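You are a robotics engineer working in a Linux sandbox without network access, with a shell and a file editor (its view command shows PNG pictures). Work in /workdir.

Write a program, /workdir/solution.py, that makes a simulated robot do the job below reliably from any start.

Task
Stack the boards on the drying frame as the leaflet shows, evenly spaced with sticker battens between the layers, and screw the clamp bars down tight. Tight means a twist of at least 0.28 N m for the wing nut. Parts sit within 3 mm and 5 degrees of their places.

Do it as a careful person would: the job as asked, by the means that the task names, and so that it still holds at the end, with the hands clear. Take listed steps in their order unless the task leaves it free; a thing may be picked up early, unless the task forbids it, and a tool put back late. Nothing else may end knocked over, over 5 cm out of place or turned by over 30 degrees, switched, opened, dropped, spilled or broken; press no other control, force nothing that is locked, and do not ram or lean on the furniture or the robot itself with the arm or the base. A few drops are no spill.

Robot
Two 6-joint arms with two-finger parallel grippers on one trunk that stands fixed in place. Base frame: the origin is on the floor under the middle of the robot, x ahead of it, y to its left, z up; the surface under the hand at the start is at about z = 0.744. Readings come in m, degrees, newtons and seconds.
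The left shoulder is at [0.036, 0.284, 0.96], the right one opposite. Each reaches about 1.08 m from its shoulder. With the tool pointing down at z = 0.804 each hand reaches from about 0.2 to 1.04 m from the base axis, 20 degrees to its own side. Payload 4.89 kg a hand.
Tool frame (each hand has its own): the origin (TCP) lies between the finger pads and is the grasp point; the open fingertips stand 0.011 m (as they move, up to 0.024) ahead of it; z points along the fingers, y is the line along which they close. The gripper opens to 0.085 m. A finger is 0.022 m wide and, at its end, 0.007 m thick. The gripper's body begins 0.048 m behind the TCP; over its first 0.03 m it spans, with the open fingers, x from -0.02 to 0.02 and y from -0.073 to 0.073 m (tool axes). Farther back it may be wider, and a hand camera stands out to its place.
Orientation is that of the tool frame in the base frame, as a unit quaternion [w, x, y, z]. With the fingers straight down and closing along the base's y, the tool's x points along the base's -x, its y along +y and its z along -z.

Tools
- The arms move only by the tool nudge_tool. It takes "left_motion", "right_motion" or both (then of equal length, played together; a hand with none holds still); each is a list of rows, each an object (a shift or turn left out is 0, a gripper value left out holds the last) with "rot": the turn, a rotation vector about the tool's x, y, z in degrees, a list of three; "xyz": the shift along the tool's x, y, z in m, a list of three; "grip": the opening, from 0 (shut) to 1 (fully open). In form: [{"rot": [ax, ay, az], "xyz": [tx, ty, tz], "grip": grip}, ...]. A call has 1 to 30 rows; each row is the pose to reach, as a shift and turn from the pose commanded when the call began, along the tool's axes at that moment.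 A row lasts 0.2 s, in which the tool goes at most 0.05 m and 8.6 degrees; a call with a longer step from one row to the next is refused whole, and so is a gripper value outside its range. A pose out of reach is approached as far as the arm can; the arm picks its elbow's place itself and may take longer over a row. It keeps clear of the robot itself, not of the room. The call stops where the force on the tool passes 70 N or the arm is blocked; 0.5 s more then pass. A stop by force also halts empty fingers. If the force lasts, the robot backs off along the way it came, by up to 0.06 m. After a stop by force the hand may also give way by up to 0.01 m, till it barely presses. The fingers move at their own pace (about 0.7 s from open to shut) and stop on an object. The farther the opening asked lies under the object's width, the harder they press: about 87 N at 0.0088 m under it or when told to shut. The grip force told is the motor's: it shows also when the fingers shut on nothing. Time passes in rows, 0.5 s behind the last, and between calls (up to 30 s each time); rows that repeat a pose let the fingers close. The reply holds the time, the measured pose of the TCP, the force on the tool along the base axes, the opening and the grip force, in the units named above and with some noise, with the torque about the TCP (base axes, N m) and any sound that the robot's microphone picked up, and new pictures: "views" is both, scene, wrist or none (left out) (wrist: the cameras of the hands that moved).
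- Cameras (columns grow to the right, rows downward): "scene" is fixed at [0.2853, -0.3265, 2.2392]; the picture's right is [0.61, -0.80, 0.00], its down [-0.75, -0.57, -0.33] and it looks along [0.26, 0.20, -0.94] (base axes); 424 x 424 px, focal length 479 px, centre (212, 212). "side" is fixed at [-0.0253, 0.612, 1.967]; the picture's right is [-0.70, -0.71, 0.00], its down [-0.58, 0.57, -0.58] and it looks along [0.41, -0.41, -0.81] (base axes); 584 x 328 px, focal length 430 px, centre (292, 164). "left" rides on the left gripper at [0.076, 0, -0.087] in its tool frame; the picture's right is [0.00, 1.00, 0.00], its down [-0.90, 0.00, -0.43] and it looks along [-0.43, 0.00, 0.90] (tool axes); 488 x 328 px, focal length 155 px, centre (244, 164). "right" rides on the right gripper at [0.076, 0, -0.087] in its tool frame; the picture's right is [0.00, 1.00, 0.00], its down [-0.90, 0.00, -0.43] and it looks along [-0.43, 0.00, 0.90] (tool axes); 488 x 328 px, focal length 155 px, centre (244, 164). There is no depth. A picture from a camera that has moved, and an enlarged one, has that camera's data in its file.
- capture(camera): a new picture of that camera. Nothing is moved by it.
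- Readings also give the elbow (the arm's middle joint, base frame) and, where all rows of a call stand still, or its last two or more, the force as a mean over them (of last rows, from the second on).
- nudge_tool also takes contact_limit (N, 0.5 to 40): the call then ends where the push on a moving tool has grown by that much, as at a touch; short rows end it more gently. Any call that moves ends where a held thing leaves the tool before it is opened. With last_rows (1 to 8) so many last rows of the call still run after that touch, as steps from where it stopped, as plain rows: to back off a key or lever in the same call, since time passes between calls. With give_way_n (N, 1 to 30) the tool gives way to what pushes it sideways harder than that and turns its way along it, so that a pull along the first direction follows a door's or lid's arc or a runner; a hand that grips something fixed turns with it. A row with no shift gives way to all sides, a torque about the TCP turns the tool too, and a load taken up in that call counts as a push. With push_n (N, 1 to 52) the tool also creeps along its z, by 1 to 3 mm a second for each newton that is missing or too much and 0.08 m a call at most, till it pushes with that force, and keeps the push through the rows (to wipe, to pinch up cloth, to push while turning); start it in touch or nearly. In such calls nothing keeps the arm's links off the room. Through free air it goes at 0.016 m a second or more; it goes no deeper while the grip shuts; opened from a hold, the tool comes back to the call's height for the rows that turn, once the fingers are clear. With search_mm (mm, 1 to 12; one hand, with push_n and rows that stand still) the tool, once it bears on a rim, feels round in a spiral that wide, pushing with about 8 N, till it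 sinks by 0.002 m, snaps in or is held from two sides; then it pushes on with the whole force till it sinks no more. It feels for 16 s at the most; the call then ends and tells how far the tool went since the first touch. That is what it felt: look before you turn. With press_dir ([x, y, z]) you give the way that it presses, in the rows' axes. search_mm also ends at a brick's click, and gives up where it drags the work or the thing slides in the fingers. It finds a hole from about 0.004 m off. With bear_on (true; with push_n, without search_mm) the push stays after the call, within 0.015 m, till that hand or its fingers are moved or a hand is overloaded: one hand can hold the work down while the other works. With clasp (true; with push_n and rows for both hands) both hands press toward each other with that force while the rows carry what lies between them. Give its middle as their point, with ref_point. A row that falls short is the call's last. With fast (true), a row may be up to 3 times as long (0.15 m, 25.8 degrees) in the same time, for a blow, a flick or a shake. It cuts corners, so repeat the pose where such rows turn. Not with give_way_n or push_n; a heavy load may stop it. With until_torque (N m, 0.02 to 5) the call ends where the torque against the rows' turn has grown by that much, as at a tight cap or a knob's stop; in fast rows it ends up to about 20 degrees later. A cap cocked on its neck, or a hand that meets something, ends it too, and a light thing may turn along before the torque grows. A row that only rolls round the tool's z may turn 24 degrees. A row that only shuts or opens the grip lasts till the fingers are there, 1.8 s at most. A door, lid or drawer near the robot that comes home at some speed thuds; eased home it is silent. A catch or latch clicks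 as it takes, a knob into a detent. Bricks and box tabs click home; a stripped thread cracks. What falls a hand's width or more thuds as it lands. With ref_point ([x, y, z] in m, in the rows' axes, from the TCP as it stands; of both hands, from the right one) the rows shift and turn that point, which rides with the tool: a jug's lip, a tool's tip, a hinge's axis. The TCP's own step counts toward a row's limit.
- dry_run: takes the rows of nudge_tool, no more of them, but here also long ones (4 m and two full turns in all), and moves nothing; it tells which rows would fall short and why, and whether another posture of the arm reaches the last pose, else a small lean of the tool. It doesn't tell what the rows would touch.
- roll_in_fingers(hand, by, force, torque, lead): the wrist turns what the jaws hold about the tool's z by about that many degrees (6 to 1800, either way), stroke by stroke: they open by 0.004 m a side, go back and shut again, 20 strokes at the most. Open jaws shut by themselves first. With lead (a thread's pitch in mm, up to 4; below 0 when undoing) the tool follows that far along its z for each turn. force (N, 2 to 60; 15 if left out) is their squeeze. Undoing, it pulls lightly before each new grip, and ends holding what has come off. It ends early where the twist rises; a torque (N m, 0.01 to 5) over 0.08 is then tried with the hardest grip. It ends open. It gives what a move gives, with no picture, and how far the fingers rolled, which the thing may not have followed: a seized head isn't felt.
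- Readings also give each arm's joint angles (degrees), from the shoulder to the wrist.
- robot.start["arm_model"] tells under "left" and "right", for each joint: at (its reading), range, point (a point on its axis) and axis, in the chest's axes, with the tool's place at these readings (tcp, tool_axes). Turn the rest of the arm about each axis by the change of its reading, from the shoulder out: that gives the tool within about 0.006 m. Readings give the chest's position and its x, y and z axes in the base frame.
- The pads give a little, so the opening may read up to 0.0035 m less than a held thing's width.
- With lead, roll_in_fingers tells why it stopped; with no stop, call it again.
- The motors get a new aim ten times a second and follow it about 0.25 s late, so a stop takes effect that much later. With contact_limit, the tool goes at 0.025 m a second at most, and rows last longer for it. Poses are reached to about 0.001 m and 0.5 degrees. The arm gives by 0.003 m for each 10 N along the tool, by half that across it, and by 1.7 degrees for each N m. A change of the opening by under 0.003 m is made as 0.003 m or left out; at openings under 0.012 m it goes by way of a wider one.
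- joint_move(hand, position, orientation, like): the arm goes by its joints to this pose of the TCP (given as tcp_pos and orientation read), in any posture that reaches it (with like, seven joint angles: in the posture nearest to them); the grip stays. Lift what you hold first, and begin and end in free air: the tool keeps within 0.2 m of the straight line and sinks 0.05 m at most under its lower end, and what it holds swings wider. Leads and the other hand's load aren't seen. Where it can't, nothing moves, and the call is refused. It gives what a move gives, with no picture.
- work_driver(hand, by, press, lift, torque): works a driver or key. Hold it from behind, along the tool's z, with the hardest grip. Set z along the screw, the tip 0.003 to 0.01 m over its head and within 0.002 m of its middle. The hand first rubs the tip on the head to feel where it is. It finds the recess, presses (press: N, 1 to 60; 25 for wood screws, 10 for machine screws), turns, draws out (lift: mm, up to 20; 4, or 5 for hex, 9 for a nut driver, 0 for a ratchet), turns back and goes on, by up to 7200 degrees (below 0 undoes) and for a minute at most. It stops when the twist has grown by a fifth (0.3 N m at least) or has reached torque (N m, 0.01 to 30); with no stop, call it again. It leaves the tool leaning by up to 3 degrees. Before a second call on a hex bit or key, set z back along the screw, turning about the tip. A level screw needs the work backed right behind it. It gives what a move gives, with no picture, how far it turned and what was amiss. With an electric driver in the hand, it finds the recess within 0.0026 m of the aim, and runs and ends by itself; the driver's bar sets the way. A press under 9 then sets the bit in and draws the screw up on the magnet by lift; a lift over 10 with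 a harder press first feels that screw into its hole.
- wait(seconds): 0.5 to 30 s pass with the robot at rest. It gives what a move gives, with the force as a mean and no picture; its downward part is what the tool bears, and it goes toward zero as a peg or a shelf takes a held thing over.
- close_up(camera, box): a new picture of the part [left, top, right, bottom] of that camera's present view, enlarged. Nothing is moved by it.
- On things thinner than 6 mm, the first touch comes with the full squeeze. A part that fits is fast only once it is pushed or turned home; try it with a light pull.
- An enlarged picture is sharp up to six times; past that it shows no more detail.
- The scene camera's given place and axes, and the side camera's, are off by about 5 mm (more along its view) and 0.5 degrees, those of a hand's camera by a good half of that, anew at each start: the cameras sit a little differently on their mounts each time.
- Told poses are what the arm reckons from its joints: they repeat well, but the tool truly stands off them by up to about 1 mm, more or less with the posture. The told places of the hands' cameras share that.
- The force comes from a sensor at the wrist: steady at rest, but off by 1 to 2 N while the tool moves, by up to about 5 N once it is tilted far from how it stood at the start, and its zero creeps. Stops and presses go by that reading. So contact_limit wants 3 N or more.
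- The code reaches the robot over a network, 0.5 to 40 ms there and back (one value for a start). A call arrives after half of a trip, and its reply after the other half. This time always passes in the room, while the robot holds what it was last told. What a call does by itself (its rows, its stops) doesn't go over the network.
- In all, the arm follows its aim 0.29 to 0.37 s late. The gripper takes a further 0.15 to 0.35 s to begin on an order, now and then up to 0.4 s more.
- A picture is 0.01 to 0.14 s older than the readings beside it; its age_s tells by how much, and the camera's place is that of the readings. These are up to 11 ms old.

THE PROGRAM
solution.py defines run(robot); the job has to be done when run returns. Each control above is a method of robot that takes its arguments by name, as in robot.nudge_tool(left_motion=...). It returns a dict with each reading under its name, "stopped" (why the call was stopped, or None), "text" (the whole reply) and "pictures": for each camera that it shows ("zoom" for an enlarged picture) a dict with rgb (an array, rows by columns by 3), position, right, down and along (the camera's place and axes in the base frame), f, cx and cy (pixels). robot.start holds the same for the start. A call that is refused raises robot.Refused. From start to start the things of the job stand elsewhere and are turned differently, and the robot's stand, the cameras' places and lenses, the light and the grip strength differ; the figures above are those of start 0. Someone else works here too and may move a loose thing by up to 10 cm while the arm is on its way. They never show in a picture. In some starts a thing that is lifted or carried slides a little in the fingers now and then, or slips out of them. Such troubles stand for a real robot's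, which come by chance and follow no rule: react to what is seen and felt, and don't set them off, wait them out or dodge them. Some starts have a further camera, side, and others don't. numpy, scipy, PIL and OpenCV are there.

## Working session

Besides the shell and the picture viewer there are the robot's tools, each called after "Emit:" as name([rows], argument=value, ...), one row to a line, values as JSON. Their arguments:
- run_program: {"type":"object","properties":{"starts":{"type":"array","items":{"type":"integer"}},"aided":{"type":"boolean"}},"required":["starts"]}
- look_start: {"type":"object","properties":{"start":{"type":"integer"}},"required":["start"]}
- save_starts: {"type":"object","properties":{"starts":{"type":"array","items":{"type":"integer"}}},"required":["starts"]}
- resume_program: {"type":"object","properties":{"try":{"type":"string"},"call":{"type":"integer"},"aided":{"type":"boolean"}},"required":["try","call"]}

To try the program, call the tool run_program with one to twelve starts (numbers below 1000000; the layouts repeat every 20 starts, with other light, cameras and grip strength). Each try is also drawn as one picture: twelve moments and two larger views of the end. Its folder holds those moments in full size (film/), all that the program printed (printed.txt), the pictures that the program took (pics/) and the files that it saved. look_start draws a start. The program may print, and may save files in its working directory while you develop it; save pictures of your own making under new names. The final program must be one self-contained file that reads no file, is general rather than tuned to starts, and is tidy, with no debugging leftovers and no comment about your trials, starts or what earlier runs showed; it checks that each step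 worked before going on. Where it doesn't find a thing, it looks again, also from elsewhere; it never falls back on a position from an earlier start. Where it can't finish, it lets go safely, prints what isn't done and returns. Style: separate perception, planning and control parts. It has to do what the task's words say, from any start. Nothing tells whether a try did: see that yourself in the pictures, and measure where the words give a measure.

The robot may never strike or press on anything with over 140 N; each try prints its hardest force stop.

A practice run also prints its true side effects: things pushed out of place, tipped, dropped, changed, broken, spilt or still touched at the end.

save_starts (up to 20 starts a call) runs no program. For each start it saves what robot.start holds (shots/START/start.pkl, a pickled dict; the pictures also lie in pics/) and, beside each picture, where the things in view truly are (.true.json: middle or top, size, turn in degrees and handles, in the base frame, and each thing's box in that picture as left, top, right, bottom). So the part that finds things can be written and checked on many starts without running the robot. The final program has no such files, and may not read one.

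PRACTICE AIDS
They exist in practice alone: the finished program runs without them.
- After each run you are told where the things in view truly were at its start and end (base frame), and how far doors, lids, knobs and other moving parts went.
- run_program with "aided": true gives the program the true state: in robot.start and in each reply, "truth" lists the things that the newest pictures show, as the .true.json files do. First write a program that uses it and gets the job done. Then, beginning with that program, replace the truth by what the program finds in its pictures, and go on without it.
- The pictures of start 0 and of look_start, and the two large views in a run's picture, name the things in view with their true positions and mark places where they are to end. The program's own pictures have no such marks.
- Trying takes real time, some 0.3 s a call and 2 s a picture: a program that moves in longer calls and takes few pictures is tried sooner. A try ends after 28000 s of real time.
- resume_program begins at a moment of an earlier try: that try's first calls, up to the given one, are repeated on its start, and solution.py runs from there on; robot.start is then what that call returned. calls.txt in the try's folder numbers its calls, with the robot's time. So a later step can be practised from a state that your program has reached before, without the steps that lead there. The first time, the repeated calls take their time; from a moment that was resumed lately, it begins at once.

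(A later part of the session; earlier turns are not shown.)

```bash
cd /workdir && cat src/h_scout.py
```

```text
# ======================================================================================
# Perception on the move: bringing the cameras to where they are needed
# ======================================================================================

TOLERANCES = (0.0016, 1.5), (0.0021, 2.5), (0.0026, 3.5), (0.003, 5.0)  # distances and angles; the last is the task's
GAP_DEPTHS = (0, 0.0025, 0.005, 0.0075)  # how far a nut may have sunk between two boards
SWEEP = [(x, side * y) for side in (-1, 1) for x, y in ((0.35, 0.45), (0.75, 0.45), (0.75, 0.12), (0.38, 0.12))]


class Scout:
    """Keeps the bench's picture of the work up to date."""

    def __init__(self, robot, bench, rig):
        self.bench, self.rig = bench, rig
        self.scene = Camera(robot, "scene")
        self.palette = Palette()
        self.level = 0.0  # the height of the uppermost layer of boards that has been begun
        self.faults = Counter()  # how often the part in each slot was found out of place

    def lookouts(self):
        """Views with the area that they cover: first the scene camera's, then those of a sweep with each hand."""
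        self.rig.park(*self.rig.arms)
        yield self.scene.tiles(), WORK_AREA
        for spot in np.c_[SWEEP, np.full(len(SWEEP), self.bench.table)]:
            arm = self.rig.arms_by_distance(spot)[0]
            self.rig.hover(arm, spot, 0.36, 180)
            yield [arm.camera.view_of(spot[None], 0.35)], area_round(spot, 0.4)

    def survey(self):
        bench = self.bench
        for count, (views, area) in enumerate(self.lookouts()):
            fit = find_frame(views, area, bench.table)
            if fit and fit.support > 0.5:
                break
        else:
            raise Setback("the drying frame was not found")
        bench.frame = fit.body
        self.calibrate_hands()
        if count == 0:
            self.scene.correction = shift(*(bench.frame.position - fit.body.position) @ views[0].pose[:3, :3])
        views, area = next(self.lookouts())
        finds = find_planks(views, area, bench.table, self.palette, bench.stack)
        self.palette.learn([find for find in finds if find.merit > 0.22])
        self.scan(views, area, BATTEN)
        bodies = bench.loose + [bench.frame]
        bench.outline = cv2.convexHull(np.float32(np.vstack([body.corners[:, :2] for body in bodies])))
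        self.scan(views, area, NUT)
        log("loose", [(b.kind.name[:3], b.position[:2].round(2).tolist()) for b in bench.loose])

    def calibrate_hands(self):
        """Calibrates both hands' cameras, and makes them agree on the table's height."""
        bench = self.bench
        heights = [self.calibrate(arm) for arm in self.rig.arms]
        bench.table = np.mean(heights)
        bench.frame = bench.frame.carried_by(shift(z=bench.table - heights[-1]))
        for arm, height in zip(self.rig.arms, heights):
            arm.camera.correction = shift(*(height - bench.table) * arm.camera.mount[2, :3]) @ arm.camera.correction

    def calibrate(self, arm):
        """Finds how a hand's camera sits on its mount, and with that the frame's place; returns the table's height."""
        bench, side, views = self.bench, arm.reach.side, []
        for yaw, pitch, distance, aside in ((-80, 0, 0.24, 0), (0, 0, 0.27, 0.12), (0, -22, 0.22, 0),
                                            (0, 0, 0.19, -0.08), (80, 20, 0.21, 0), (80, -18, 0.24, 0)):
            pose = tool_down(bench.frame.position + 0.06 * UP, 180 + side * yaw) @ turn(y=pitch)
            self.rig.travel(arm, arm.reach.within(pose @ shift(-0.02, side * aside, -distance)))
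            views.append(arm.camera.view_of(bench.frame.corners, 0.02))
        fit = find_frame(views[1:2], area_round(bench.frame.position, 0.3), bench.table)
        fit = fit and calibrate_camera(views, fit.body)
        if not fit or fit.support < 0.7:
            raise Setback(f"the {arm.name} hand's views of the frame disagree")
        log("calibrated", arm.name, fit.support, fit.body.position, heading(fit.body.pose[:, 0]), fit.correction[:3, 3], rotation_vector(fit.correction))
        arm.camera.correction = arm.camera.correction @ fit.correction
        bench.frame, bench.table = fit.body, fit.body.position[2]
        return bench.table

    def locate_frame(self, arm):
        """Measures the frame's place anew from where the hand is; returns the view."""
        bench = self.bench
        view = arm.camera.view_of(bench.frame.corners, 0.02)
        view.screens += [arm.held] if arm.load else []
        view.screens += [body for body in bench.strays if body.kind is not NUT]
        for guess in self.frame_guesses(view):
            whole = refit(view, Body(stack_shape(tuple(bench.filled)), guess), freedom_of(0.003, 0, 1))
            parts = [body.carried_by(whole.body.pose) for body in bench.filled.values()]
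            fit = fit_edges([view], Body(FRAME, whole.body.pose), freedom_of(0.0007, 0, 0.2), parts, search=False)
            log("  frame", round(whole.support, 2), round(fit.support, 2), delta(bench.frame.pose, fit.body.pose))
            if whole.support + fit.support > (0.95 if flat_distance(fit.body.pose, guess) < 0.005 else 1.15):
                bench.frame = fit.body
                return view
        raise Setback("the frame is not where it was")

    def frame_guesses(self, view):
        last = self.bench.frame
        yield last.pose
        fit = find_frame([view], area_round(last.position, 0.35), self.bench.table)
        if fit:
            yield fit.body.pose @ turn(z=180 * (fit.body.pose[:3, 0] @ last.pose[:3, 0] < 0))

    def sight_rod(self, arm, slot):
        """Corrects the frame's place by the tip of the rod under the hand; tells whether the tip was seen."""
        bench = self.bench
        tip = Body(ROD_TIP, bench.frame.pose @ shift(*slot.position[:2], ROD_TOP))
        fit = fit_edges([arm.camera.view_of(tip.corners, 0.02)], tip, freedom_of(0.0012))
        log("  rod", round(fit.support, 2), delta(tip.pose, fit.body.pose))
        if fit.support > 0.68:
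            bench.frame = bench.frame.carried_by(shift(*fit.body.position - tip.position))
        return fit.support > 0.68

    def scan(self, views, area, kind):
        """Finds the nuts, or else all timber, on an area of the table, and notes what has come or gone."""
        bench = self.bench
        if kind is NUT:
            timber = [body for body in bench.loose if body.kind is not NUT]
            finds = find_nuts(views, area, bench.table, bench.stack + timber,
                              lambda spot: bench.margin_of([spot]) > -0.2)
        else:
            finds = find_planks(views, area, bench.table, self.palette, bench.stack + bench.strays)
        sure = [find.body for find in finds if find.whole and find.merit > 0.2]

        def stays(body):
            if (body.kind is NUT) != (kind is NUT):
                return True
            inside = ((body.corners[:, :2] > area[0] + 0.02) & (body.corners[:, :2] < area[1] - 0.02)).all()
            gone = (inside and share_shown(views, body, bench.stack) > 0.95
                    and not any(overlap(body, find.body) for find in finds)
                    and fit_edges(views, body, freedom_of(0.001, 0.001), bench.stack).support < 0.7)
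            return not gone and not any(overlap(body, other) for other in sure)

        bench.loose = sure + [body for body in bench.loose if stays(body)]
        return finds

    def candidates(self, slot):
        """The parts for a slot, each freshly measured from close by: first loose ones, then any that lie askew."""
        bench = self.bench
        for hint in self.hints(slot):
            arm = self.rig.arms_by_distance(hint.position, bench.target(slot).position)[0]
            body = self.inspect_nut(arm, hint) if hint.kind is NUT else self.inspect_timber(arm, hint)
            if body:
                yield body
        for spot in [bench.frame.position[:2]] + (SWEEP if slot.kind is not NUT else []):
            bench.strays.append(part(slot.kind, shift(*spot, bench.table)))
            yield from self.trace_strays()

    def hints(self, slot):
        """Where parts for a slot were last seen, the handiest first, and then where a new search shows some."""
        def bother(body):
            cramped = any(room_between(body, other) < 0.013 for other in self.bench.neighbours(body))
            return flat_distance(body.pose, self.rig.working.pose) + cramped + 2 * (self.bench.misses_on(body) > 1)

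        yield from sorted((body for body in self.bench.loose if body.kind is slot.kind), key=bother)
        for views, area in self.lookouts():
            yield from (find.body for find in self.scan(views, area, slot.kind) if find.body.kind is slot.kind)

    def trace_strays(self):
        """Finds where the strays lie now, and returns them, uppermost first. Those flat on the table become loose."""
        bench, traced = self.bench, []
        for _ in range(8):
            stray = next((body for body in bench.strays if body not in traced), None)
            if stray:
                trace = self.trace_nut if stray.kind is NUT else self.trace_timber
                traced.append(trace(self.rig.arms_by_distance(stray.position)[0], stray))
        return sorted((body for body in traced if body in bench.strays + bench.loose), key=lambda body: -body.middle[2])

    def views_round(self, arm, body):
        """Views of a piece of timber's whereabouts from three sides."""
        yaw = heading(body.pose[:, 0])
        for aside, ahead in ((0.14, 0.04), (-0.14, 0.04), (0, 0.15)):
            spot = apply(shift(*body.position[:2], self.bench.table) @ turn(z=yaw), (0, aside, 0))
            self.rig.hover(arm, spot, 0.34, yaw, back=-ahead)
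            yield arm.camera.view_of(np.array([(*body.position[:2], self.bench.table + 0.05)]), 0.27)

    def trace_timber(self, arm, stray):
        """Looks for a piece of timber, and checks what it may have knocked aside."""
        bench, guess = self.bench, stray
        bench.forget(stray)
        for _ in range(2):
            views, known = list(self.views_round(arm, guess)), bench.neighbours(guess, 0.8)
            find = find_fallen_plank(views, guess, area_round(guess.position, 0.32), bench.table, self.palette, known)
            if not 0.25 < find.merit < 0.85:
                break
            guess = find.body
        body = find.body if find.merit > 0.68 else None
        log("TRACED", stray.kind.name, body and (body.middle - (0, 0, bench.table), body.pose[2, :3]))
        if body:
            (bench.loose if body.top < bench.table + body.kind.height + 0.004 else bench.strays).append(body)
        for other in [other for other in known if other in bench.loose and other.kind is not NUT]:
            others = bench.neighbours(other)
            fit = fit_edges(views, other, freedom_of(0.002, 0, 1), others)
            if share_shown(views, other, others) > 0.7 and flat_distance(other.pose, stray.pose) < 0.2:
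                bench.forget(other)
                (bench.loose if fit.support > 0.65 else bench.strays).append(fit.body)
        if room_between(stray.carried_by(shift(z=bench.table - stray.bottom)), bench.frame) < 0.03:
            self.audit(arm)
        return body

    def trace_nut(self, arm, stray):
        """Returns a nut that lies on top of the stack; if there is none, it is on a rod or on the table."""
        bench = self.bench
        bench.forget(stray)
        bench.loose.append(resting_nut(stray.position, 0, ON_SIDE, bench.table))
        height = stray.position[2] - bench.table
        if flat_distance(stray.pose, bench.frame.pose) > 0.25 or height < SLOTS[-1].bottom - 0.03:
            return None
        self.rig.hover(arm, bench.frame.position, ROD_TOP + 0.22)
        view = self.locate_frame(arm)
        for slot in bench.open_slots:
            if slot.kind is NUT and self.nut_on_rod(arm, slot, np.clip(height, slot.position[2], ROD_TOP - 0.002)):
                return None
        for kind in (PALE, BAR):
            floors = [bench.target(slot) for slot in SLOTS if slot.kind is kind]
            for find in find_nuts([view], area_round(bench.frame.position, 0.25), floors[0].top, bench.stack,
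                                  lambda spot: min(body.clearance(spot[None])[0] for body in floors) < 0.02):
                nut = None if bench.is_screwed_on(find.body) else self.measure_nut(arm, find.body, GAP_DEPTHS)
                if nut and not bench.is_screwed_on(nut):
                    bench.strays.append(nut)
                    return nut
        return None

    def inspect_timber(self, arm, hint):
        for margin in (0.04, 0.13, 0.04):
            self.rig.hover(arm, hint.position, 0.26, heading(hint.pose[:, 0]))
            view = arm.camera.view_of(hint.corners, margin)
            finds = self.scan([view], area_round(hint.position, 0.24 + margin), hint.kind)
            finds = [find for find in finds if find.body.kind is hint.kind]
            if finds:
                find = min(finds, key=lambda find: flat_distance(find.body.pose, hint.pose))
                log("  inspect", hint.kind.name, hint.position, "->", find.body.position, round(heading(find.body.pose[:, 0]), 1), round(find.merit, 2), find.whole)
                if find.whole and flat_distance(find.body.pose, hint.pose) < 0.03:
                    return find.body
                hint = find.body
            elif margin > 0.1:
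                return None
        self.bench.loose = [body for body in self.bench.loose if not overlap(body, hint)]
        return self.trace_timber(arm, hint)

    def inspect_nut(self, arm, hint):
        self.hover_by_nut(arm, hint, 0.04, 0.22)
        finds = self.scan([arm.camera.view_of(hint.corners, 0.12)], area_round(hint.position, 0.16), NUT)
        guesses = [find.body for find in finds]
        guesses += [] if any(overlap(hint, guess) for guess in guesses) else [hint]
        for guess in sorted(guesses, key=lambda guess: flat_distance(guess.pose, hint.pose)):
            nut = self.measure_nut(arm, guess)
            if nut:
                self.bench.forget(guess)
                self.bench.loose.append(nut)
                return nut
        return None

    def hover_by_nut(self, arm, nut, aside, height):
        """Brings the camera to that side of a nut which is turned away from the frame."""
        away = heading(nut.position - self.bench.frame.position)
        self.rig.hover(arm, nut.position + apply(turn(z=away), (aside, 0, 0)), height, away + 90, back=height / 4)

    def measure_nut(self, arm, guess, sinkings=(0,)):
        """A nut near a guess as a steep and a slanting close-up show it, or None."""
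        others = self.bench.stack
        self.hover_by_nut(arm, guess, 0.04, 0.22)
        view = arm.camera.view_of(guess.corners, 0.025)
        fit = likeliest_rest(view, guess.middle, guess.bottom, others)
        if fit and fit.support > 0.55 and (len(sinkings) > 1 or fit.body.pose[2, 2] < 0.7 or fit.support < 0.9):
            self.hover_by_nut(arm, fit.body, 0.16, 0.18)
            fit = settle_nut(view, arm.camera.view_of(fit.body.corners, 0.02), fit.body, sinkings, others)
        log("  nut", fit and (round(fit.support, 2), fit.body.middle, fit.body.pose[2, :3], delta(guess.pose, fit.body.pose)))
        return fit.body if fit and fit.support > 0.7 else None

    def confirm(self, arm, body):
        """Makes sure, from just over a part, that it still lies where it was measured."""
        view = arm.camera.view_of(body.corners, 0.02)
        freedom = freedom_of(0.001, 0.001) if body.kind is NUT else (0.001, 0.002, 0.001, 1, 0.3, 0.5)
        fit = fit_edges([view], body, freedom, self.bench.neighbours(body))
        log("  still there", round(fit.support, 2), round(fit.end_support, 2), delta(body.pose, fit.body.pose))
        if fit.support < 0.45 or fit.end_support < 0.25 or flat_distance(fit.body.pose, body.pose) > 0.003:
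            raise Setback(f"the {body.kind.name} is no longer where it was")

    def check_load(self, arm):
        """Measures how the load sits in the fingers; returns how far any corner of it has slid."""
        if arm.load.kind is not NUT:
            arm.load = squared_up(arm.load, arm.gap)
        held = arm.held
        view = arm.camera.view_of(held.points, 0.015)
        freedom = (0.002, 0.0003, 0.002, 1, 6, 3) if held.kind is NUT else (0.003, 0.0005, 0.002, 0.3, 2, 0.3)
        fit = refit(view, held, freedom)
        log("  load", round(fit.support, 2), round(fit.end_support, 2), delta(held.pose, fit.body.pose), "gap", arm.gap)
        if fit.support > 0.55:
            arm.load = fit.body.carried_by(inverse(arm.pose))
        return np.linalg.norm(arm.held.corners - held.corners, axis=1).max()

    def audit(self, arm, final=False):
        """Checks the uppermost boards and what lies on them; parts out of place count as strays."""
        bench = self.bench
        self.level = max([self.level] + [slot.position[2] for slot in bench.filled if slot.kind in BOARDS])
        self.rig.hover(arm, bench.frame.position, self.level + 0.25)
        view = self.locate_frame(arm)
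        for slot in [slot for slot in bench.filled if slot.position[2] >= self.level and slot.kind is not NUT]:
            target = bench.target(slot)
            others = [bench.frame] + [bench.target(other) for other in bench.filled if other is not slot]
            if share_shown([view], target, others) < 0.5:
                continue
            fit = refit(view, target, (0.003, 0.002, 0, 0, 0, 1), others)
            log("  RESULT", slot.kind.name, round(fit.support, 2), round(fit.end_support, 2), delta(target.pose, fit.body.pose), round(share_shown([view], target, others), 2))
            limits = TOLERANCES[-1] if final else self.tolerance(slot)
            if fit.support < 0.55 or fit.end_support < 0.3 or np.greater(offset_from(target, fit.body), limits).any():
                del bench.filled[slot]
                bench.strays.append(fit.body)
                self.faults[slot] += 1

    def tolerance(self, slot):
        """Boards are held to less than the task allows, the more so while they are easily and usefully laid anew."""
        if slot.kind not in BOARDS:
            return TOLERANCES[-1]
        covered = any(other.position[2] > slot.position[2] for other in self.bench.filled)
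        return TOLERANCES[min(self.faults[slot] + covered, len(TOLERANCES) - 1)]

    def nut_on_rod(self, arm, slot, height):
        """Notes and returns the nut that stands on a slot's rod at about that height, if there is one."""
        bench = self.bench
        expected = part(NUT, bench.frame.pose @ shift(*slot.position[:2], height))
        others = [bench.target(other) for other in bench.filled if other is not slot]
        view = arm.camera.view_of(expected.corners, 0.025)
        fit = max((refit(view, expected.at(expected.pose @ turn(z=yaw)), freedom_of(0.001, 0, 12), others)
                   for yaw in range(0, 180, 36)), key=lambda fit: fit.support)
        log("  nut on rod", round(fit.support, 2), delta(expected.pose, fit.body.pose))
        if fit.support < 0.7 or flat_distance(fit.body.pose, expected.pose) > 0.006:
            return None
        bench.filled[slot] = fit.body.carried_by(inverse(bench.frame.pose))
        return fit.body
```

```bash
cd /workdir && cat src/f_plan.py
```

```text
# ======================================================================================
# Planning
# ======================================================================================

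ROLL_LIMIT = 171.0
FIRST_ROLL, LAST_ROLL = -160.0, 90.0  # the last joint where a nut meets its rod, and where each stroke ends
WING_TIP_HEIGHT = 0.0153  # where the pads meet the wings, above the nut's underside
WING_GRIP_DEPTH = 0.0137  # how far the fingertips reach down past the wings' tops
CANT_PER_GAP = 8000  # how far timber is canted between the pads, for each metre that their gap exceeds its width


def tool_down(position, yaw):
    """The tool pointing straight down, with its x axis and so its camera toward the yaw."""
    return shift(*position) @ turn(z=yaw) @ turn(x=180)


def raised(pose, height):
    return shift(z=height) @ pose


def alike(a, b):
    return flat_distance(a, b) < 0.01 and np.allclose(a, b, atol=0.06)


def straight_path(start, goal, pace=0.04, swing=8.0):
    way, rotation = goal[:3, 3] - start[:3, 3], rotation_vector(inverse(start) @ goal)
    count = int(max(np.linalg.norm(way) / pace, np.linalg.norm(rotation) / swing)) + 1
    return [shift(*share * way) @ start @ turn(*share * rotation) for share in np.arange(1, count + 1) / count]


class Reach:
    """Where an arm gets in its elbow-up posture."""

    def __init__(self, model, chest):
        points, axes = np.array(model["point"]), np.array(model["axis"])
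        self.base = points[0] + chest
        self.side = np.sign(self.base[1])
        self.side_step = (points[5] - points[0]) @ axes[1]
        self.longest = sum(np.linalg.norm(np.cross(points[b] - points[a], axes[1])) for a, b in ((1, 3), (3, 4)))
        self.wrist_link = abs((model["tcp"] - points[5]) @ axes[5])
        self.tool_length = abs((model["tcp"] - points[5]) @ axes[6])

    def wrist(self, pose):
        """The middles of the wrist's three housings, from the tool inward."""
        outer = apply(pose, (0, 0, -self.tool_length))
        spoke = (outer - self.base)[:2]
        bearing = heading(spoke) - np.degrees(np.arcsin(np.clip(self.side_step / np.linalg.norm(spoke), -1, 1)))
        sideways = turn(z=bearing)[:3, 1]
        middle = outer - self.wrist_link * unit(np.cross(pose[:3, 2], sideways))
        return np.array([outer, middle, middle - self.side_step * sideways])

    def roll(self, pose):
        """The last joint's angle about the tool's z."""
        outer, middle, _ = self.wrist(pose)
        return -heading((middle - outer) @ pose[:3, :3])

    def rolled(self, position, roll):
        """The tool pointing straight down, with the last joint at that angle."""
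        pose = tool_down(position, 180)
        return pose @ turn(z=roll - self.roll(pose))

    def strain(self, pose):
        """How far a pose is too distant (positive) or too near (negative); 0 if it is in reach."""
        outer, _, inner = self.wrist(pose) - self.base
        too_near = min(np.linalg.norm(outer[:2]) - 0.22, np.linalg.norm(inner) - 0.14, 0)
        return too_near or max(np.linalg.norm(inner) - self.longest + 0.006, 0)

    def allows(self, pose, headroom=0.04):
        """Whether the tool gets to a pose, and away from it upward and backward."""
        return all(not self.strain(near) and abs(self.roll(near)) < ROLL_LIMIT
                   for near in (pose, raised(pose, headroom), pose @ shift(z=-0.035)))

    def within(self, pose):
        """The pose, shifted toward or away from the arm's base till it is in reach."""
        outward = unit((pose[:3, 3] - self.base) * (1, 1, 0))
        for _ in range(60):
            if not self.strain(pose):
                break
            pose = shift(*-0.015 * np.sign(self.strain(pose)) * outward) @ pose
        return pose

    def arc(self, start, goal):
        """A path round the arm's base, on which the last joint turns the way that its range allows."""
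        ends = np.array([(np.hypot(*spoke[:2]), heading(spoke), spoke[2])
                         for spoke in (start[:3, 3] - self.base, goal[:3, 3] - self.base)])
        roll = self.roll(goal) - self.roll(start)
        rest = rotation_vector(inverse(start) @ goal @ turn(z=-roll))

        def pose_at(share):
            radius, bearing, height = ends[0] + share * (ends[1] - ends[0])
            axes = (start @ turn(*share * rest) @ turn(z=share * roll))[:3, :3]
            return make_pose(self.base + apply(turn(z=bearing), (radius, 0, height)), axes)

        steps = [inverse(pose_at(share)) @ pose_at(share + 0.1) for share in np.arange(10) / 10]
        count = int(10 * max(max(np.linalg.norm(step[:3, 3]) / 0.04, np.linalg.norm(rotation_vector(step)) / 8)
                             for step in steps)) + 1
        return [pose_at(share) for share in np.arange(1, count + 1) / count]

    def route(self, start, goal, ceiling, load=None):
        """Up till the fingers and their load are over the ceiling, across, and down to the goal.

        Timber rises outward from under the arm's shoulder, and is swung round only where its ends stay clear of it.
        """
        def out(pose, radius):
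            spoke = (pose[:3, 3] - self.base) * (1, 1, 0)
            return shift(*max(0, radius - np.linalg.norm(spoke)) * unit(spoke)) @ pose if long_load else pose

        def aloft(pose):
            lowest = min(pose[2, 3] - 0.025, load.carried_by(pose).bottom if load else np.inf)
            return self.within(raised(out(pose, 0.32), max(0, ceiling - lowest)))

        long_load = load is not None and load.kind is not NUT
        up, over = aloft(start), aloft(goal)
        first, last = out(up, 0.42), out(over, 0.42)
        return (straight_path(start, up) + straight_path(up, first) + self.arc(first, last)
                + straight_path(last, over) + straight_path(over, goal))

    def lookout(self, point, yaw, start, back=0.0):
        """A pose at a point, or so far back from it, along the yaw or against it: whichever turns the wrist less."""
        poses = [self.within(tool_down(point, yaw + flip) @ shift(x=-back)) for flip in (0, 180)]
        return min(poses, key=lambda pose: (abs(self.roll(pose)) > 145, abs(self.roll(pose) - self.roll(start))))


def room_for_hand(reach, pose, gap, obstacles, table):
    """How far the hand stays from the obstacles on its way straight down to a pose."""
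    wrist, housing, jaws = reach.wrist(pose), Body(HOUSING, pose), Body(jaws_shape(round(gap, 3)), pose)
    room = min(wrist[:, 2].min() - 0.07, housing.bottom - 0.005, jaws.bottom + 0.001) - table
    for body in obstacles:
        room = min(room, body.clearance(wrist).min() - 0.07)
        for piece, margin in ((housing, 0.005), (jaws, 0.0)):
            for height in np.arange(0, body.top + 0.015 - piece.bottom, 0.03):
                room = min(room, room_between(piece.carried_by(shift(z=height)), body) - margin)
    return room


@dataclass
class Grasp:
    pose: np.ndarray
    width: float
    opening: float
    cost: float
    way_out: np.ndarray

    @property
    def deepest(self):
        """The pose in which the open fingertips are as far ahead as they get in closing."""
        return self.pose @ shift(z=fingertip(self.width) - fingertip(self.opening))


def grasps_across(top, width, height, depth, stances):
    """Grasps along the y of a pose on a part's top. A stance is (flip, shift along x, pitch, roll, cost)."""
    way_out = unit(UP - top[2, 1] * top[:3, 1])
    for flip, along, pitch, roll, cost in stances:
        rise = 0.011 * abs(np.sin(np.radians(pitch))) + (width / 2 + 0.008) * abs(np.sin(np.radians(roll)))
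        reach = min(depth, height - rise - 0.002)
        pose = (top @ turn(z=flip) @ shift(along + 0.6 * reach * np.tan(np.radians(pitch)), 0, -reach)
                @ turn(x=180 + roll) @ turn(y=pitch) @ shift(z=-fingertip(width)))
        yield Grasp(pose, width, width + 0.014, cost, way_out)
        if abs(roll) < 1:
            yield Grasp(pose, width, width + 0.007, cost + 0.8, way_out)


def timber_grasps(body):
    """A piece of timber is best taken off its middle, where the hand camera sees one of its ends."""
    kind = body.kind
    top, width, height = upper_face(body)
    spots = [(kind.length / 2 - inset, cost)
             for inset, cost in ((0.1, 0), (0.08, 0.5), (0.055, 1), (0.025, 1.5), (0.125, 2.5))]
    spots = [(along, cost + 4000 * max(along - 0.05, 0) ** 2) for along, cost in spots]  # held far out, it sags
    stances = [(flip, along, pitch, roll, cost + abs(pitch) / 10 + abs(roll) / 2)
               for flip in (0, 180) for along, cost in spots
               for pitch in (0, 15, -15, 28, -28) for roll in (0, 5, -5, 9, -9, 13, -13)]
    shallow = [(flip, along, pitch, roll, cost + 2.5) for flip, along, pitch, roll, cost in stances if not roll]
    return [*grasps_across(top, width, height, 0.015 if kind is BAR else min(0.012, height - 0.003), stances),
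            *grasps_across(top, width, height, 0.006, shallow)]


def nut_grasps(nut):
    """A nut is best taken by its wing tips; one on its side with the wrist and its camera toward the wings.

    The other grasps serve to get it out of a tight place.
    """
    def top_over(point, rise):
        return shift(*point + rise * UP) @ turn(z=heading(nut.pose[:, 1]) - 90)

    tips, tilt = apply(nut.pose, WING_TIP_HEIGHT * UP), angle_between(nut.pose[:3, 2], UP)
    droop = abs(nut.pose[2, 1]) * NUT.width / 2
    brush = max(0.0057 - (tips[2] - droop - nut.bottom), 0)  # for a wing that is down the fingertips brush the floor
    leans = list(itertools.product((0, 180), (0, 20, -20, 35, -35)))
    roll = 0.55 * np.degrees(np.arcsin(nut.pose[2, 1]))  # the smooth tips need pads that are nearly square to them
    by_tips = [(flip, 0, pitch, -roll if flip else roll, abs(pitch) / 20 if tilt < 45 else
                abs(pitch + 20) / 40 if flip == 0 and pitch <= 0 else 3 + abs(pitch) / 20)
               for flip, pitch in leans if not (pitch and brush > 0.0005)]
    awkward = [(flip, 0, pitch, 0, 12 + abs(pitch) / 20) for flip, pitch in leans if tilt < 110]
    other_way = (NUT.length, BOSS_HEIGHT, 0.009) if tilt < 45 else (0.02, NUT.length, 0.015)
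    return [*grasps_across(top_over(tips, 0.005), NUT.width, tips[2] + 0.005 - nut.bottom + brush,
                           0.012 + droop, by_tips),
            *grasps_across(top_over(nut.middle, 0 if tilt < 45 else BOSS_RADIUS) @ turn(z=90), *other_way, awkward)]


def grasps_for(body):
    return nut_grasps(body) if body.kind is NUT else timber_grasps(body)


def squared_up(load, gap):
    """A piece of timber in the fingers, as square to the pads as their gap shows it to be."""
    axis = 1 + np.argmax(np.abs(load.pose[1, 1:3]))
    play = max(gap - (load.kind.width, load.kind.height)[axis - 1] - 0.0001, 0) * CANT_PER_GAP
    swing = swing_between(load.pose[:3, axis] * np.sign(load.pose[1, axis]), np.eye(3)[1])
    lengthwise = load.pose[:3, 0]
    pivot = load.middle - (load.middle @ lengthwise) * lengthwise
    return load.carried_by(turn_about(pivot, swing - np.clip(swing @ lengthwise, -play, play) * lengthwise))


def settling_release(load, rest):
    """The tool's pose for putting a load down so that it comes to rest like the given body.

    Where the tool would have to lean far for that, the load is let go on an edge, and settles by itself.
    """
    pose = rest.pose @ inverse(load.pose)
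    upright = swing_between(pose[:3, 2], -UP)
    spared = np.clip(np.linalg.norm(upright) - 36, 0, 56) * (0.55 if load.kind is NUT else 0.8)
    pose = turn_about(rest.position, spared * unit(upright)) @ pose
    return raised(pose, rest.bottom - load.carried_by(pose).bottom)


def release_slack(load):
    """How far each finger opens to let a load settle on the table."""
    return 0.008 if load.kind is NUT else 0.004


def offset_from(target, body):
    """How far a piece of timber lies from its target, and by what angle it is turned or tilted."""
    angle = max(abs(wrap(angle_between(body.pose[:3, axis], target.pose[:3, axis]), 180)) for axis in (0, 1))
    return np.linalg.norm(body.middle - target.middle), angle


class Planner:
    """Chooses the arm, the grasp and the place of release."""

    def __init__(self, bench, rig):
        self.bench, self.rig = bench, rig

    def grasp(self, body, slot):
        """The arm and grasp for a part, by preference such that it can go straight to the slot."""
        grasps = grasps_for(body)
        for grasp in grasps:
            grasp.cost += 3 * sum(alike(grasp.pose, miss) for miss in self.bench.misses)
        arms = self.rig.arms_by_distance(body.position, self.bench.target(slot).position)
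        offers = [(grasp.cost + 5 * rank, arm, grasp) for rank, arm in enumerate(arms) for grasp in grasps]
        best = np.inf, None, None
        for cost, arm, grasp in sorted(offers, key=lambda offer: offer[0]):
            if cost >= best[0]:
                break
            cost += self.trouble(arm, grasp, body, slot, best[0] - cost)
            if cost < best[0] and self.rig.reaches(arm, grasp.pose):
                best = cost, arm, grasp
        log("  grasp", round(best[0], 2), *([best[1].name, (inverse(body.pose) @ best[2].pose)[:3, 3], best[2].pose[:3, 2], best[2].opening, "room", round(room_for_hand(best[1].reach, best[2].pose, best[2].opening, self.bench.neighbours(body), self.bench.table), 4), "roll", round(best[1].reach.roll(best[2].pose))] if best[1] else []))
        return best[1:]

    def trouble(self, arm, grasp, body, slot, bearable):
        """What a grasp costs in wrist turning, regripping and lack of room; infinite if it is impossible."""
        if not arm.reach.allows(grasp.pose):
            return np.inf
        cost = abs(arm.reach.roll(grasp.pose) - arm.reach.roll(arm.aim)) / 300
        if self.release(arm, body.carried_by(inverse(grasp.pose)), slot, grasp.pose) is None:
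            cost += 8
        if cost >= bearable:
            return np.inf
        pose = grasp.pose if body.kind is NUT else grasp.deepest
        room = room_for_hand(arm.reach, pose, grasp.opening, self.bench.neighbours(body), self.bench.table)
        return cost + max(0, 0.002 - room) / 0.001 if room > -0.0012 else np.inf

    def drag(self, body):
        """How to draw a hemmed-in part free with the shut fingertips: the arm, their pose on it, and the way."""
        def ease(way):
            moved = body.carried_by(shift(*way))
            if bench.margin_of([moved.middle]) < min(bench.margin_of([body.middle]), 0) - 0.007 or any(
                    room_between(moved, other) < room - 0.001 for other, room in zip(others, rooms)):
                return -np.inf
            return max(1000 * min(room_for_hand(arm.reach, shift(*way) @ grasp.pose, grasp.opening, others,
                                                bench.table), 0.005) - grasp.cost
                       for grasp in plain) - 10 * np.linalg.norm(way)

        bench, arm = self.bench, self.rig.arms_by_distance(body.position)[0]
        others, yaw = bench.neighbours(body), heading(body.pose[:, 0])
        rooms = [room_between(body, other, 0.002) for other in others]
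        plain = sorted((grasp for grasp in grasps_for(body) if angle_between(grasp.pose[:3, 2], -grasp.way_out) < 1),
                       key=lambda grasp: grasp.cost)[:24]
        way = max((apply(turn(z=yaw), (*step, 0)) for length in (0.007, 0.014, 0.03, 0.06, 0.1)
                   for step in circle(length, count=8 if body.kind is NUT else 4)), key=ease)
        poses = [tool_down((*body.middle[:2], body.top), yaw + flip) @ turn(y=pitch) @ shift(z=-fingertip(0))
                 for pitch in (0, 20, -20) for flip in (0, 180, 90, 270)]
        pose = next((pose for pose in poses if arm.reach.allows(pose)
                     and room_for_hand(arm.reach, pose, 0.0, others, bench.table) > 0), None)
        log("  drag", body.kind.name, way, ease(way), ease(0 * way), pose is not None)
        return (arm, pose, way) if pose is not None and ease(way) > ease(0 * way) else None

    def release(self, arm, load, slot, start):
        """The tool's pose that puts a load in its slot, or None if it is held unsuitably for that."""
        target = self.bench.target(slot)
        if load.kind is not slot.kind:
            return None
        if slot.kind is NUT:
            pivot = apply(load.pose, WING_TIP_HEIGHT * UP)  # the rod's tip swings the nut upright about this
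            pose = arm.reach.rolled((*target.position[:2], self.bench.table + ROD_TOP + WING_TIP_HEIGHT), FIRST_ROLL)
            square = (angle_between(load.pose[:3, 2], -UP) < 8
                      and abs(load.pose[2, 1]) < 0.04 and abs(load.pose[1, 1]) > 0.95)
            return pose @ shift(*-pivot) if square and arm.reach.allows(pose) else None
        poses = [make_pose(target.middle, target.pose[:3, :3]) @ turn(z=flip) @ turn(x=over)
                 @ inverse(make_pose(load.middle, load.pose[:3, :3])) for flip in (0, 180) for over in (0, 180)]
        poses = [pose for pose in poses if angle_between(pose[:3, 2], -UP) < 36 and arm.reach.allows(pose, 0.12)
                 and room_for_hand(arm.reach, pose, load.kind.width, [self.bench.frame], self.bench.table) > 0]
        rolls = [arm.reach.roll(pose) for pose in poses]
        efforts = [abs(roll - arm.reach.roll(start)) + 0.3 * abs(roll) for roll in rolls]
        return poses[np.argmin(efforts)] if poses else None

    def resting_place(self, arm):
        """Where to put a load down, right side up if the grasp allows: the resting part and the tool's pose."""
        bench, spots = self.bench, self.spots_for(arm)
        gap = arm.gap + 2 * release_slack(arm.load)
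        for spacing, tilt, spot in itertools.product((1.0, 0.2, -1.0), (UPRIGHT, ON_SIDE), spots):
            places = [(rest, settling_release(arm.load, rest)) for rest in self.rests(arm, spot, tilt)]
            places.sort(key=lambda place: abs(arm.reach.roll(place[1]) - 0.7 * arm.reach.roll(arm.aim)))
            for rest, pose in places:
                if (arm.reach.allows(pose) and room_for_hand(arm.reach, pose, gap, [], bench.table) > 0.003 * spacing
                        and self.is_free(rest, spacing)
                        and room_for_hand(arm.reach, pose, gap, bench.neighbours(rest), bench.table) > 0.003 * spacing
                        and self.rig.reaches(arm, pose)):
                    return rest, pose
        raise Setback(f"there is no free place for the {arm.load.kind.name}")

    def spots_for(self, arm):
        """Poses on the table, in easy reach and away from the stack: a grid, and where parts have lain."""
        def suits(point):
            return (bench.margin_of([point]) > 0 and bench.frame.clearance(point[None])[0] > 0.11
                    and not any(user.reach.strain(tool_down(point + height * UP, 0))
                                for user in users for height in (0, 0.15)))

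        def bother(spot):
            cannot_lean = any(users[-1].reach.strain(tool_down(spot[:3, 3] + (*aside, 0), 0))
                              for aside in circle(0.08, count=4))
            return flat_distance(spot, handy) + max(-spot[1, 3] * arm.reach.side, 0) + 0.3 * cannot_lean

        bench, users = self.bench, [arm]
        if arm.load.kind is NUT and bench.open_slots:
            users.append(self.rig.arms_by_distance(bench.target(bench.slot_for(arm.held)).position)[0])
        grid = [shift(0.03 * x, 0.03 * y) @ bench.frame.pose for x, y in itertools.product(range(-25, 26), repeat=2)]
        spots = [shift(*pose[:2, 3], bench.table) @ turn(z=heading(pose[:, 0])) for pose in grid + bench.vacated]
        handy = shift(*(2 * arm.held.position + (0.42, 0, 0)) / 3)  # toward where both hands work with ease
        return sorted((spot for spot in spots if suits(spot[:3, 3])), key=bother)

    def rests(self, arm, spot, tilt):
        """How the load could rest on a spot; a nut on its side only so that it can be stood up from there."""
        poses = [spot @ turn(z=yaw) for yaw in range(0, 360, 30)]
        if arm.load.kind is not NUT:
            return [part(arm.load.kind, pose) for pose in poses if tilt == UPRIGHT]
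        return [resting_nut(spot[:3, 3], heading(pose[:, 0]), tilt, self.bench.table) for pose in poses
                if tilt == UPRIGHT or abs(arm.reach.roll(pose @ turn(x=180))) < 130]

    def is_free(self, rest, spacing):
        """Whether a resting part keeps that share of its usual distance from the others and from the outline."""
        margin, room = (0.13 * spacing, 0.05 * spacing) if rest.kind is NUT else (-0.015, 0.02 * spacing)
        return (self.bench.margin_of(rest.corners[:8]) > margin and room_between(rest, self.bench.frame) > 0.01
                and all(room_between(rest, other, abs(room)) >= room for other in self.bench.neighbours(rest)))
```

```bash
cd /workdir && cat src/i_job.py
```

```text
# ======================================================================================
# The job
# ======================================================================================

TRIES = 10
FIRST_LIFT = 0.004
TIGHTENING = (SEATED_TWIST, TIGHT_TWIST, TIGHT_TWIST)  # all nuts get each in turn, so that the bars come down evenly


class GiveUp(Exception):
    """A step failed again and again."""


class Job:
    def __init__(self, robot):
        self.robot = robot
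        self.bench = Bench()
        self.rig = Rig(robot, self.bench)
        self.scout = Scout(robot, self.bench, self.rig)
        self.planner = Planner(self.bench, self.rig)
        self.twists_due = {slot: TIGHTENING for slot in SLOTS if slot.kind is NUT}

    def work(self):
        self.persist(self.scout.survey)
        for _ in range(4 * len(SLOTS)):
            if not self.bench.open_slots and not any(self.twists_due.values()):
                return self.persist(lambda: self.scout.audit(self.rig.working, final=True))
            self.persist(self.advance)
        raise GiveUp("parts do not stay in their places")

    def persist(self, step, *arguments):
        for _ in range(TRIES):
            try:
                if self.rig.working.load:
                    self.put_down(self.rig.working)
                return step(*arguments)
            except (Setback, self.robot.Refused) as setback:
                reason = str(setback)
                print("Setback:", reason)
                log("SETBACK", reason, self.rig.working.pose[:3, 3])
                if isinstance(setback, Dropped):
                    self.bench.strays.append(setback.body)
                    log("DROPPED", setback.body.position)
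        raise GiveUp(reason)

    def advance(self):
        """Fills the next slot, or else tightens the next pair of nuts."""
        if not self.bench.open_slots:
            due = {slot: len(twists) for slot, twists in self.twists_due.items() if twists}
            return self.tighten(max(due, key=lambda slot: (self.bench.stands_high(slot), due[slot])))
        for _ in range(6):
            arm = self.fetch()
            if arm is None:
                return None
            slot = self.bench.slot_for(arm.held)
            if self.planner.release(arm, arm.load, slot, arm.aim) is not None:
                return self.screw_on(arm, slot) if slot.kind is NUT else self.place(arm, slot)
            self.put_down(arm)  # it lay awkwardly or in the way
        raise Setback("no part could be taken right side up")

    def fetch(self):
        """Picks up a stray, or else a part for the next slot. Returns the arm, or None if nothing is wanted."""
        bench, traced = self.bench, self.scout.trace_strays()
        if not bench.open_slots:
            return None
        slot = bench.open_slots[0]
        log("SLOT", SLOTS.index(slot), slot.kind.name)
        strays = [body for body in traced if body in bench.strays or body.kind is slot.kind]
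        for body in itertools.chain(strays, self.scout.candidates(slot)):
            arm, grasp = self.planner.grasp(body, bench.slot_for(body))
            drag = self.planner.drag(body) if not grasp or bench.misses_on(body) % 3 == 2 else None
            if drag:
                self.drag_free(body, *drag)
                raise Setback(f"the {body.kind.name} was hemmed in")
            if grasp:
                self.pick(arm, body, grasp)
                return arm
        raise GiveUp(f"no {slot.kind.name} was found that the fingers can get at")

    def drag_free(self, body, arm, pose, way):
        self.rig.travel(arm, raised(pose, 0.02), 0.0)
        self.bench.misses = [miss for miss in self.bench.misses if flat_distance(miss, pose) > 0.15]
        self.bench.forget(body)
        self.bench.note_moved(body.carried_by(shift(*way)))
        arm.lower_to(raised(pose, -0.006), 0.002)
        arm.follow([arm.aim] * 3 + straight_path(arm.aim, shift(*way) @ arm.aim, 0.0045), push_n=10)
        log("  dragged", arm.force, delta(pose, arm.pose))
        arm.aim = arm.pose
        arm.withdraw()

    def pick(self, arm, body, grasp):
        self.rig.travel(arm, shift(*0.04 * grasp.way_out) @ grasp.pose, grasp.opening)
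        self.bench.misses.append(grasp.pose)
        self.scout.confirm(arm, body)
        try:
            if arm.lower_to(grasp.pose, 0.0035, up=grasp.way_out) > 0.003:
                raise Setback(f"the fingers met something beside the {body.kind.name}")
            arm.take(body, grasp.width)
        except Setback:
            self.bench.suspect_missing(grasp.pose)
            raise
        self.bench.misses.pop()
        self.bench.forget(body)
        self.bench.vacated.append(body.pose)
        arm.move(raised(arm.aim, FIRST_LIFT), pace=0.002)
        self.scout.check_load(arm)

    def put_down(self, arm):
        self.lift(arm)
        rest, pose = self.planner.resting_place(arm)
        log("  put down", rest.position, pose[:3, 2], round(arm.reach.roll(pose)))
        self.rig.travel(arm, raised(pose, 0.025))
        self.scout.check_load(arm)
        pose = settling_release(arm.load, rest)
        arm.move(raised(pose, 0.012), pace=0.007)
        arm.lower_to(pose, 0.002)
        log("  down", delta(pose, arm.pose), arm.force)
        arm.let_go(release_slack(rest))
        self.bench.note_moved(rest)
        arm.withdraw()

    def lift(self, arm):
        """Lifts a load gently out from among its neighbours, or off the rods; further if it sags."""
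        for _ in range(3):
            near_stack = min(room_between(arm.held, body) for body in self.bench.stack) < 0.025
            height = self.bench.table + (ROD_TOP + 0.005 if near_stack else 0.04) - arm.held.bottom
            if height < 0.004:
                break
            arm.move(raised(arm.aim, height), pace=0.006 if near_stack else 0.012)
            self.scout.check_load(arm)

    def release_pose(self, arm, slot):
        pose = self.planner.release(arm, arm.load, slot, arm.aim)
        if pose is None:
            raise Setback(f"the {slot.kind.name} has turned in the fingers")
        return pose

    def line_up(self, arm, slot, height):
        """Holds the load at a height over its slot, going by how it sits in the fingers there."""
        for _ in range(3):
            arm.move(raised(self.release_pose(arm, slot), height), pace=0.005, contact_limit=12)
            if self.scout.check_load(arm) < 0.003:
                break
        arm.move(raised(self.release_pose(arm, slot), height - 0.003))

    def bring_over(self, arm, slot):
        """Carries a piece of timber to just over its slot, or over the tips of its rods."""
        goal, rods = self.release_pose(arm, slot), ROD_TOP - slot.position[2]
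        inward = shift(*(self.bench.frame.position - goal[:3, 3]) * (0.6, 0.6, 0))
        self.lift(arm)
        self.rig.travel(arm, arm.reach.within(inward @ raised(goal, rods + 0.06)))
        self.scout.check_load(arm)
        self.scout.locate_frame(arm)
        arm.move(raised(self.release_pose(arm, slot), rods + 0.03))
        self.line_up(arm, slot, 0.025 if slot.kind in BOARDS else rods + 0.01)

    def lower_into(self, arm, slot):
        """Lowers a piece of timber till it bears; tells whether that is in its slot."""
        goal = self.release_pose(arm, slot)
        on_rods = raised(goal, ROD_TOP - slot.position[2] - 0.01)
        if slot.kind not in BOARDS and arm.pose[2, 3] > on_rods[2, 3] and arm.lower_to(on_rods, 0.0015) > 0.003:
            log("  no entry", arm.force, arm.torque, delta(on_rods, arm.pose))
            return False
        arm.lower_to(raised(goal, 0.003), 0.005, limit=8)
        short = arm.lower_to(goal, 0.001)
        log("  seat", round(short, 4), arm.force, arm.torque, delta(goal, arm.pose))
        return short < 0.007

    def place(self, arm, slot):
        distance, angle = offset_from(self.bench.target(slot).carried_by(shift(z=FIRST_LIFT)), arm.held)
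        nearly_there = distance < (0.02 if slot.kind in BOARDS else 0.005) and angle < 5  # on its rods, not beside them
        for _ in range(3):
            if nearly_there:
                self.line_up(arm, slot, 0.007)
            else:
                self.bring_over(arm, slot)
            if self.lower_into(arm, slot):
                arm.let_go(0.0025)
                self.bench.filled[slot] = slot
                arm.withdraw()
                return self.scout.audit(arm)
        self.bench.strays.append(self.bench.target(slot))  # another piece may have fallen there
        raise Setback(f"the {slot.kind.name} does not go down into its place")

    def screw_on(self, arm, slot):
        """Starts the held nut on its rod and runs it down to just over the clamp bar."""
        if not any(self.set_on_rod(arm, slot) and self.start_thread(arm) for _ in range(6)):
            raise Setback("the wing nut does not take to its thread")
        nut, reach = arm.held, arm.load.position[2]
        axis = arm.reach.rolled(nut.position + reach * UP, arm.reach.roll(arm.pose))
        arm.let_go(0.0055)
        try:
            arm.move(axis @ shift(z=reach - DRIVE_REACH))
            arm.turn_back(90, DRIVE_GAP)
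            arm.run_down(self.angle_to(slot, nut, 0.0005), DRIVE_GAP)
        finally:
            self.leave_nut(arm, slot)

    def angle_to(self, slot, nut, height):
        """How far a nut has to be turned to get down to a height over its slot."""
        return 360 * (nut.position[2] - self.bench.target(slot).position[2] - height) / THREAD_PITCH

    def leave_nut(self, arm, slot):
        """Notes whether a nut has got down to its bar, and takes the fingers off it."""
        height = arm.pose[2, 3] - DRIVE_REACH - self.bench.target(slot).position[2]
        self.bench.filled[slot] = slot.carried_by(shift(z=height if height > HIGH_ON_ROD else -STACK_GIVE))
        arm.anchored = False
        arm.set_gap(CLEAR_GAP)
        arm.withdraw()

    def set_on_rod(self, arm, slot):
        """Lowers the held nut onto the tip of its rod; tells whether it sits square there."""
        self.lift(arm)
        self.rig.travel(arm, raised(self.release_pose(arm, slot), 0.03))
        self.scout.check_load(arm)
        if not self.scout.sight_rod(arm, slot):
            self.rig.hover(arm, self.bench.target(slot).position, 0.2)
            self.scout.locate_frame(arm)
            return False
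        goal = self.release_pose(arm, slot)
        arm.move(raised(goal, 0.012))
        for _ in range(3):
            arm.move(raised(goal, 0.003), pace=0.004)
            short = arm.lower_to(raised(goal, -0.006), 0.001, limit=4)
            log("  on rod", arm.force, delta(goal, arm.pose))
            self.scout.check_load(arm)
            log("  tilt", np.degrees(arm.held.pose[:3, 2] @ goal[:3, :2]))
            if angle_between(arm.held.pose[:3, 2], UP) < 2:
                return 0.001 < short < 0.006
            goal = shift(*-WING_TIP_HEIGHT * arm.held.pose[:2, 2]) @ goal  # its underside has swung toward the rod
        return False

    def start_thread(self, arm):
        """Turns the held nut onto its rod; tells whether it then withstands a light pull."""
        axis = (arm.load.position * (1, 1, 0)).tolist()
        crossed = arm.roll(LAST_ROLL - FIRST_ROLL, 8.4, ref_point=axis,
                           push_n=max(arm.force[2], -2) + 4, until_torque=SEATED_TWIST)
        log("  started", arm.force, arm.torque, arm.pose[:3, 3])
        if crossed:
            arm.roll(FIRST_ROLL - 5 - arm.reach.roll(arm.pose), 8.55, ref_point=axis)
        started = arm.aim = raised(arm.aim, arm.pose[2, 3] - arm.aim[2, 3])
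        arm.follow(straight_path(started, raised(started, 0.0045), 0.001))
        log("  pulled", arm.force, arm.torque, arm.pose[:3, 3])
        if arm.pose[2, 3] - started[2, 3] > 0.0017:
            return False
        arm.move(raised(started, 0.0013), pace=0.0015)
        return True

    def tighten(self, first):
        """Gives a nut and the one across the frame their next twist, while each hand steadies the frame for the other.

        A nut that was left high on its rod is only run down.
        """
        bench, only_run_down = self.bench, self.bench.stands_high(first)
        across = max(self.twists_due, key=lambda slot: flat_distance(slot.pose, first.pose))
        slots = dict(zip(self.rig.arms, sorted((first, across), key=lambda slot: bench.target(slot).position[1])))
        arms = sorted(slots, key=lambda arm: arm is not self.rig.working)
        self.rig.hover(arms[0], bench.frame.position, ROD_TOP + 0.22)
        self.scout.locate_frame(arms[0])
        try:
            nuts = [self.grip_boss(arm, slots[arm]) for arm in arms]
            for arm, nut in zip(arms, nuts):
                twists = self.twists_due[slots[arm]]
                log("TIGHTEN", SLOTS.index(slots[arm]), arm.name, twists)
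                if bench.stands_high(slots[arm]):
                    arm.run_down(self.angle_to(slots[arm], nut, 0.0005), BOSS_GAP)
                elif twists and not only_run_down:
                    arm.screw_down(self.angle_to(slots[arm], nut, -0.005), twists[0])
                    self.twists_due[slots[arm]] = twists[1:]
        finally:
            for arm in arms:
                if arm.anchored:
                    self.leave_nut(arm, slots[arm])

    def grip_boss(self, arm, slot):
        """Closes the fingers on the boss of a nut on its rod; returns the nut."""
        bench = self.bench
        self.rig.hover(arm, bench.target(slot).position, 0.16, back=arm.camera.mount[0, 3])
        nut = self.scout.nut_on_rod(arm, slot, bench.filled[slot].position[2])
        if not nut:
            bench.strays.append(bench.filled.pop(slot).carried_by(bench.frame.pose))
            self.twists_due[slot] = TIGHTENING
            raise Setback("a wing nut is not on its rod as it was left")
        roll = wrap(arm.reach.roll(nut.pose @ turn(x=180)) + 90 + 50, 180) - 50
        pose = arm.reach.rolled(nut.position + DRIVE_REACH * UP, roll)
        self.rig.travel(arm, raised(pose, 0.025), CLEAR_GAP)
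        if arm.lower_to(pose, 0.004) > 0.003:
            raise Setback("the fingers met something beside the wing nut")
        arm.anchored = True
        arm.set_gap(BOSS_GAP)
        return nut

    def leave(self):
        """Puts down what is still held and takes the hands away."""
        try:
            self.persist(self.rig.park, *self.rig.arms)
        except GiveUp as reason:
            print("The hands could not be cleared:", reason)

    def report(self):
        missing = [slot.kind.name for slot in self.bench.open_slots]
        slack = sum(len(twists) > 1 for twists in self.twists_due.values())
        if missing or slack:
            print(f"Not done. Not in place: {', '.join(missing) or 'nothing'}. Wing nuts not tight: {slack}.")
        else:
            print("The stack is built and all wing nuts are tight.")


def run(robot):
    job = Job(robot)
    try:
        job.work()
    except GiveUp as reason:
        print("Giving up:", reason)
        log("GIVEUP", reason)
    job.leave()
    job.report()
```

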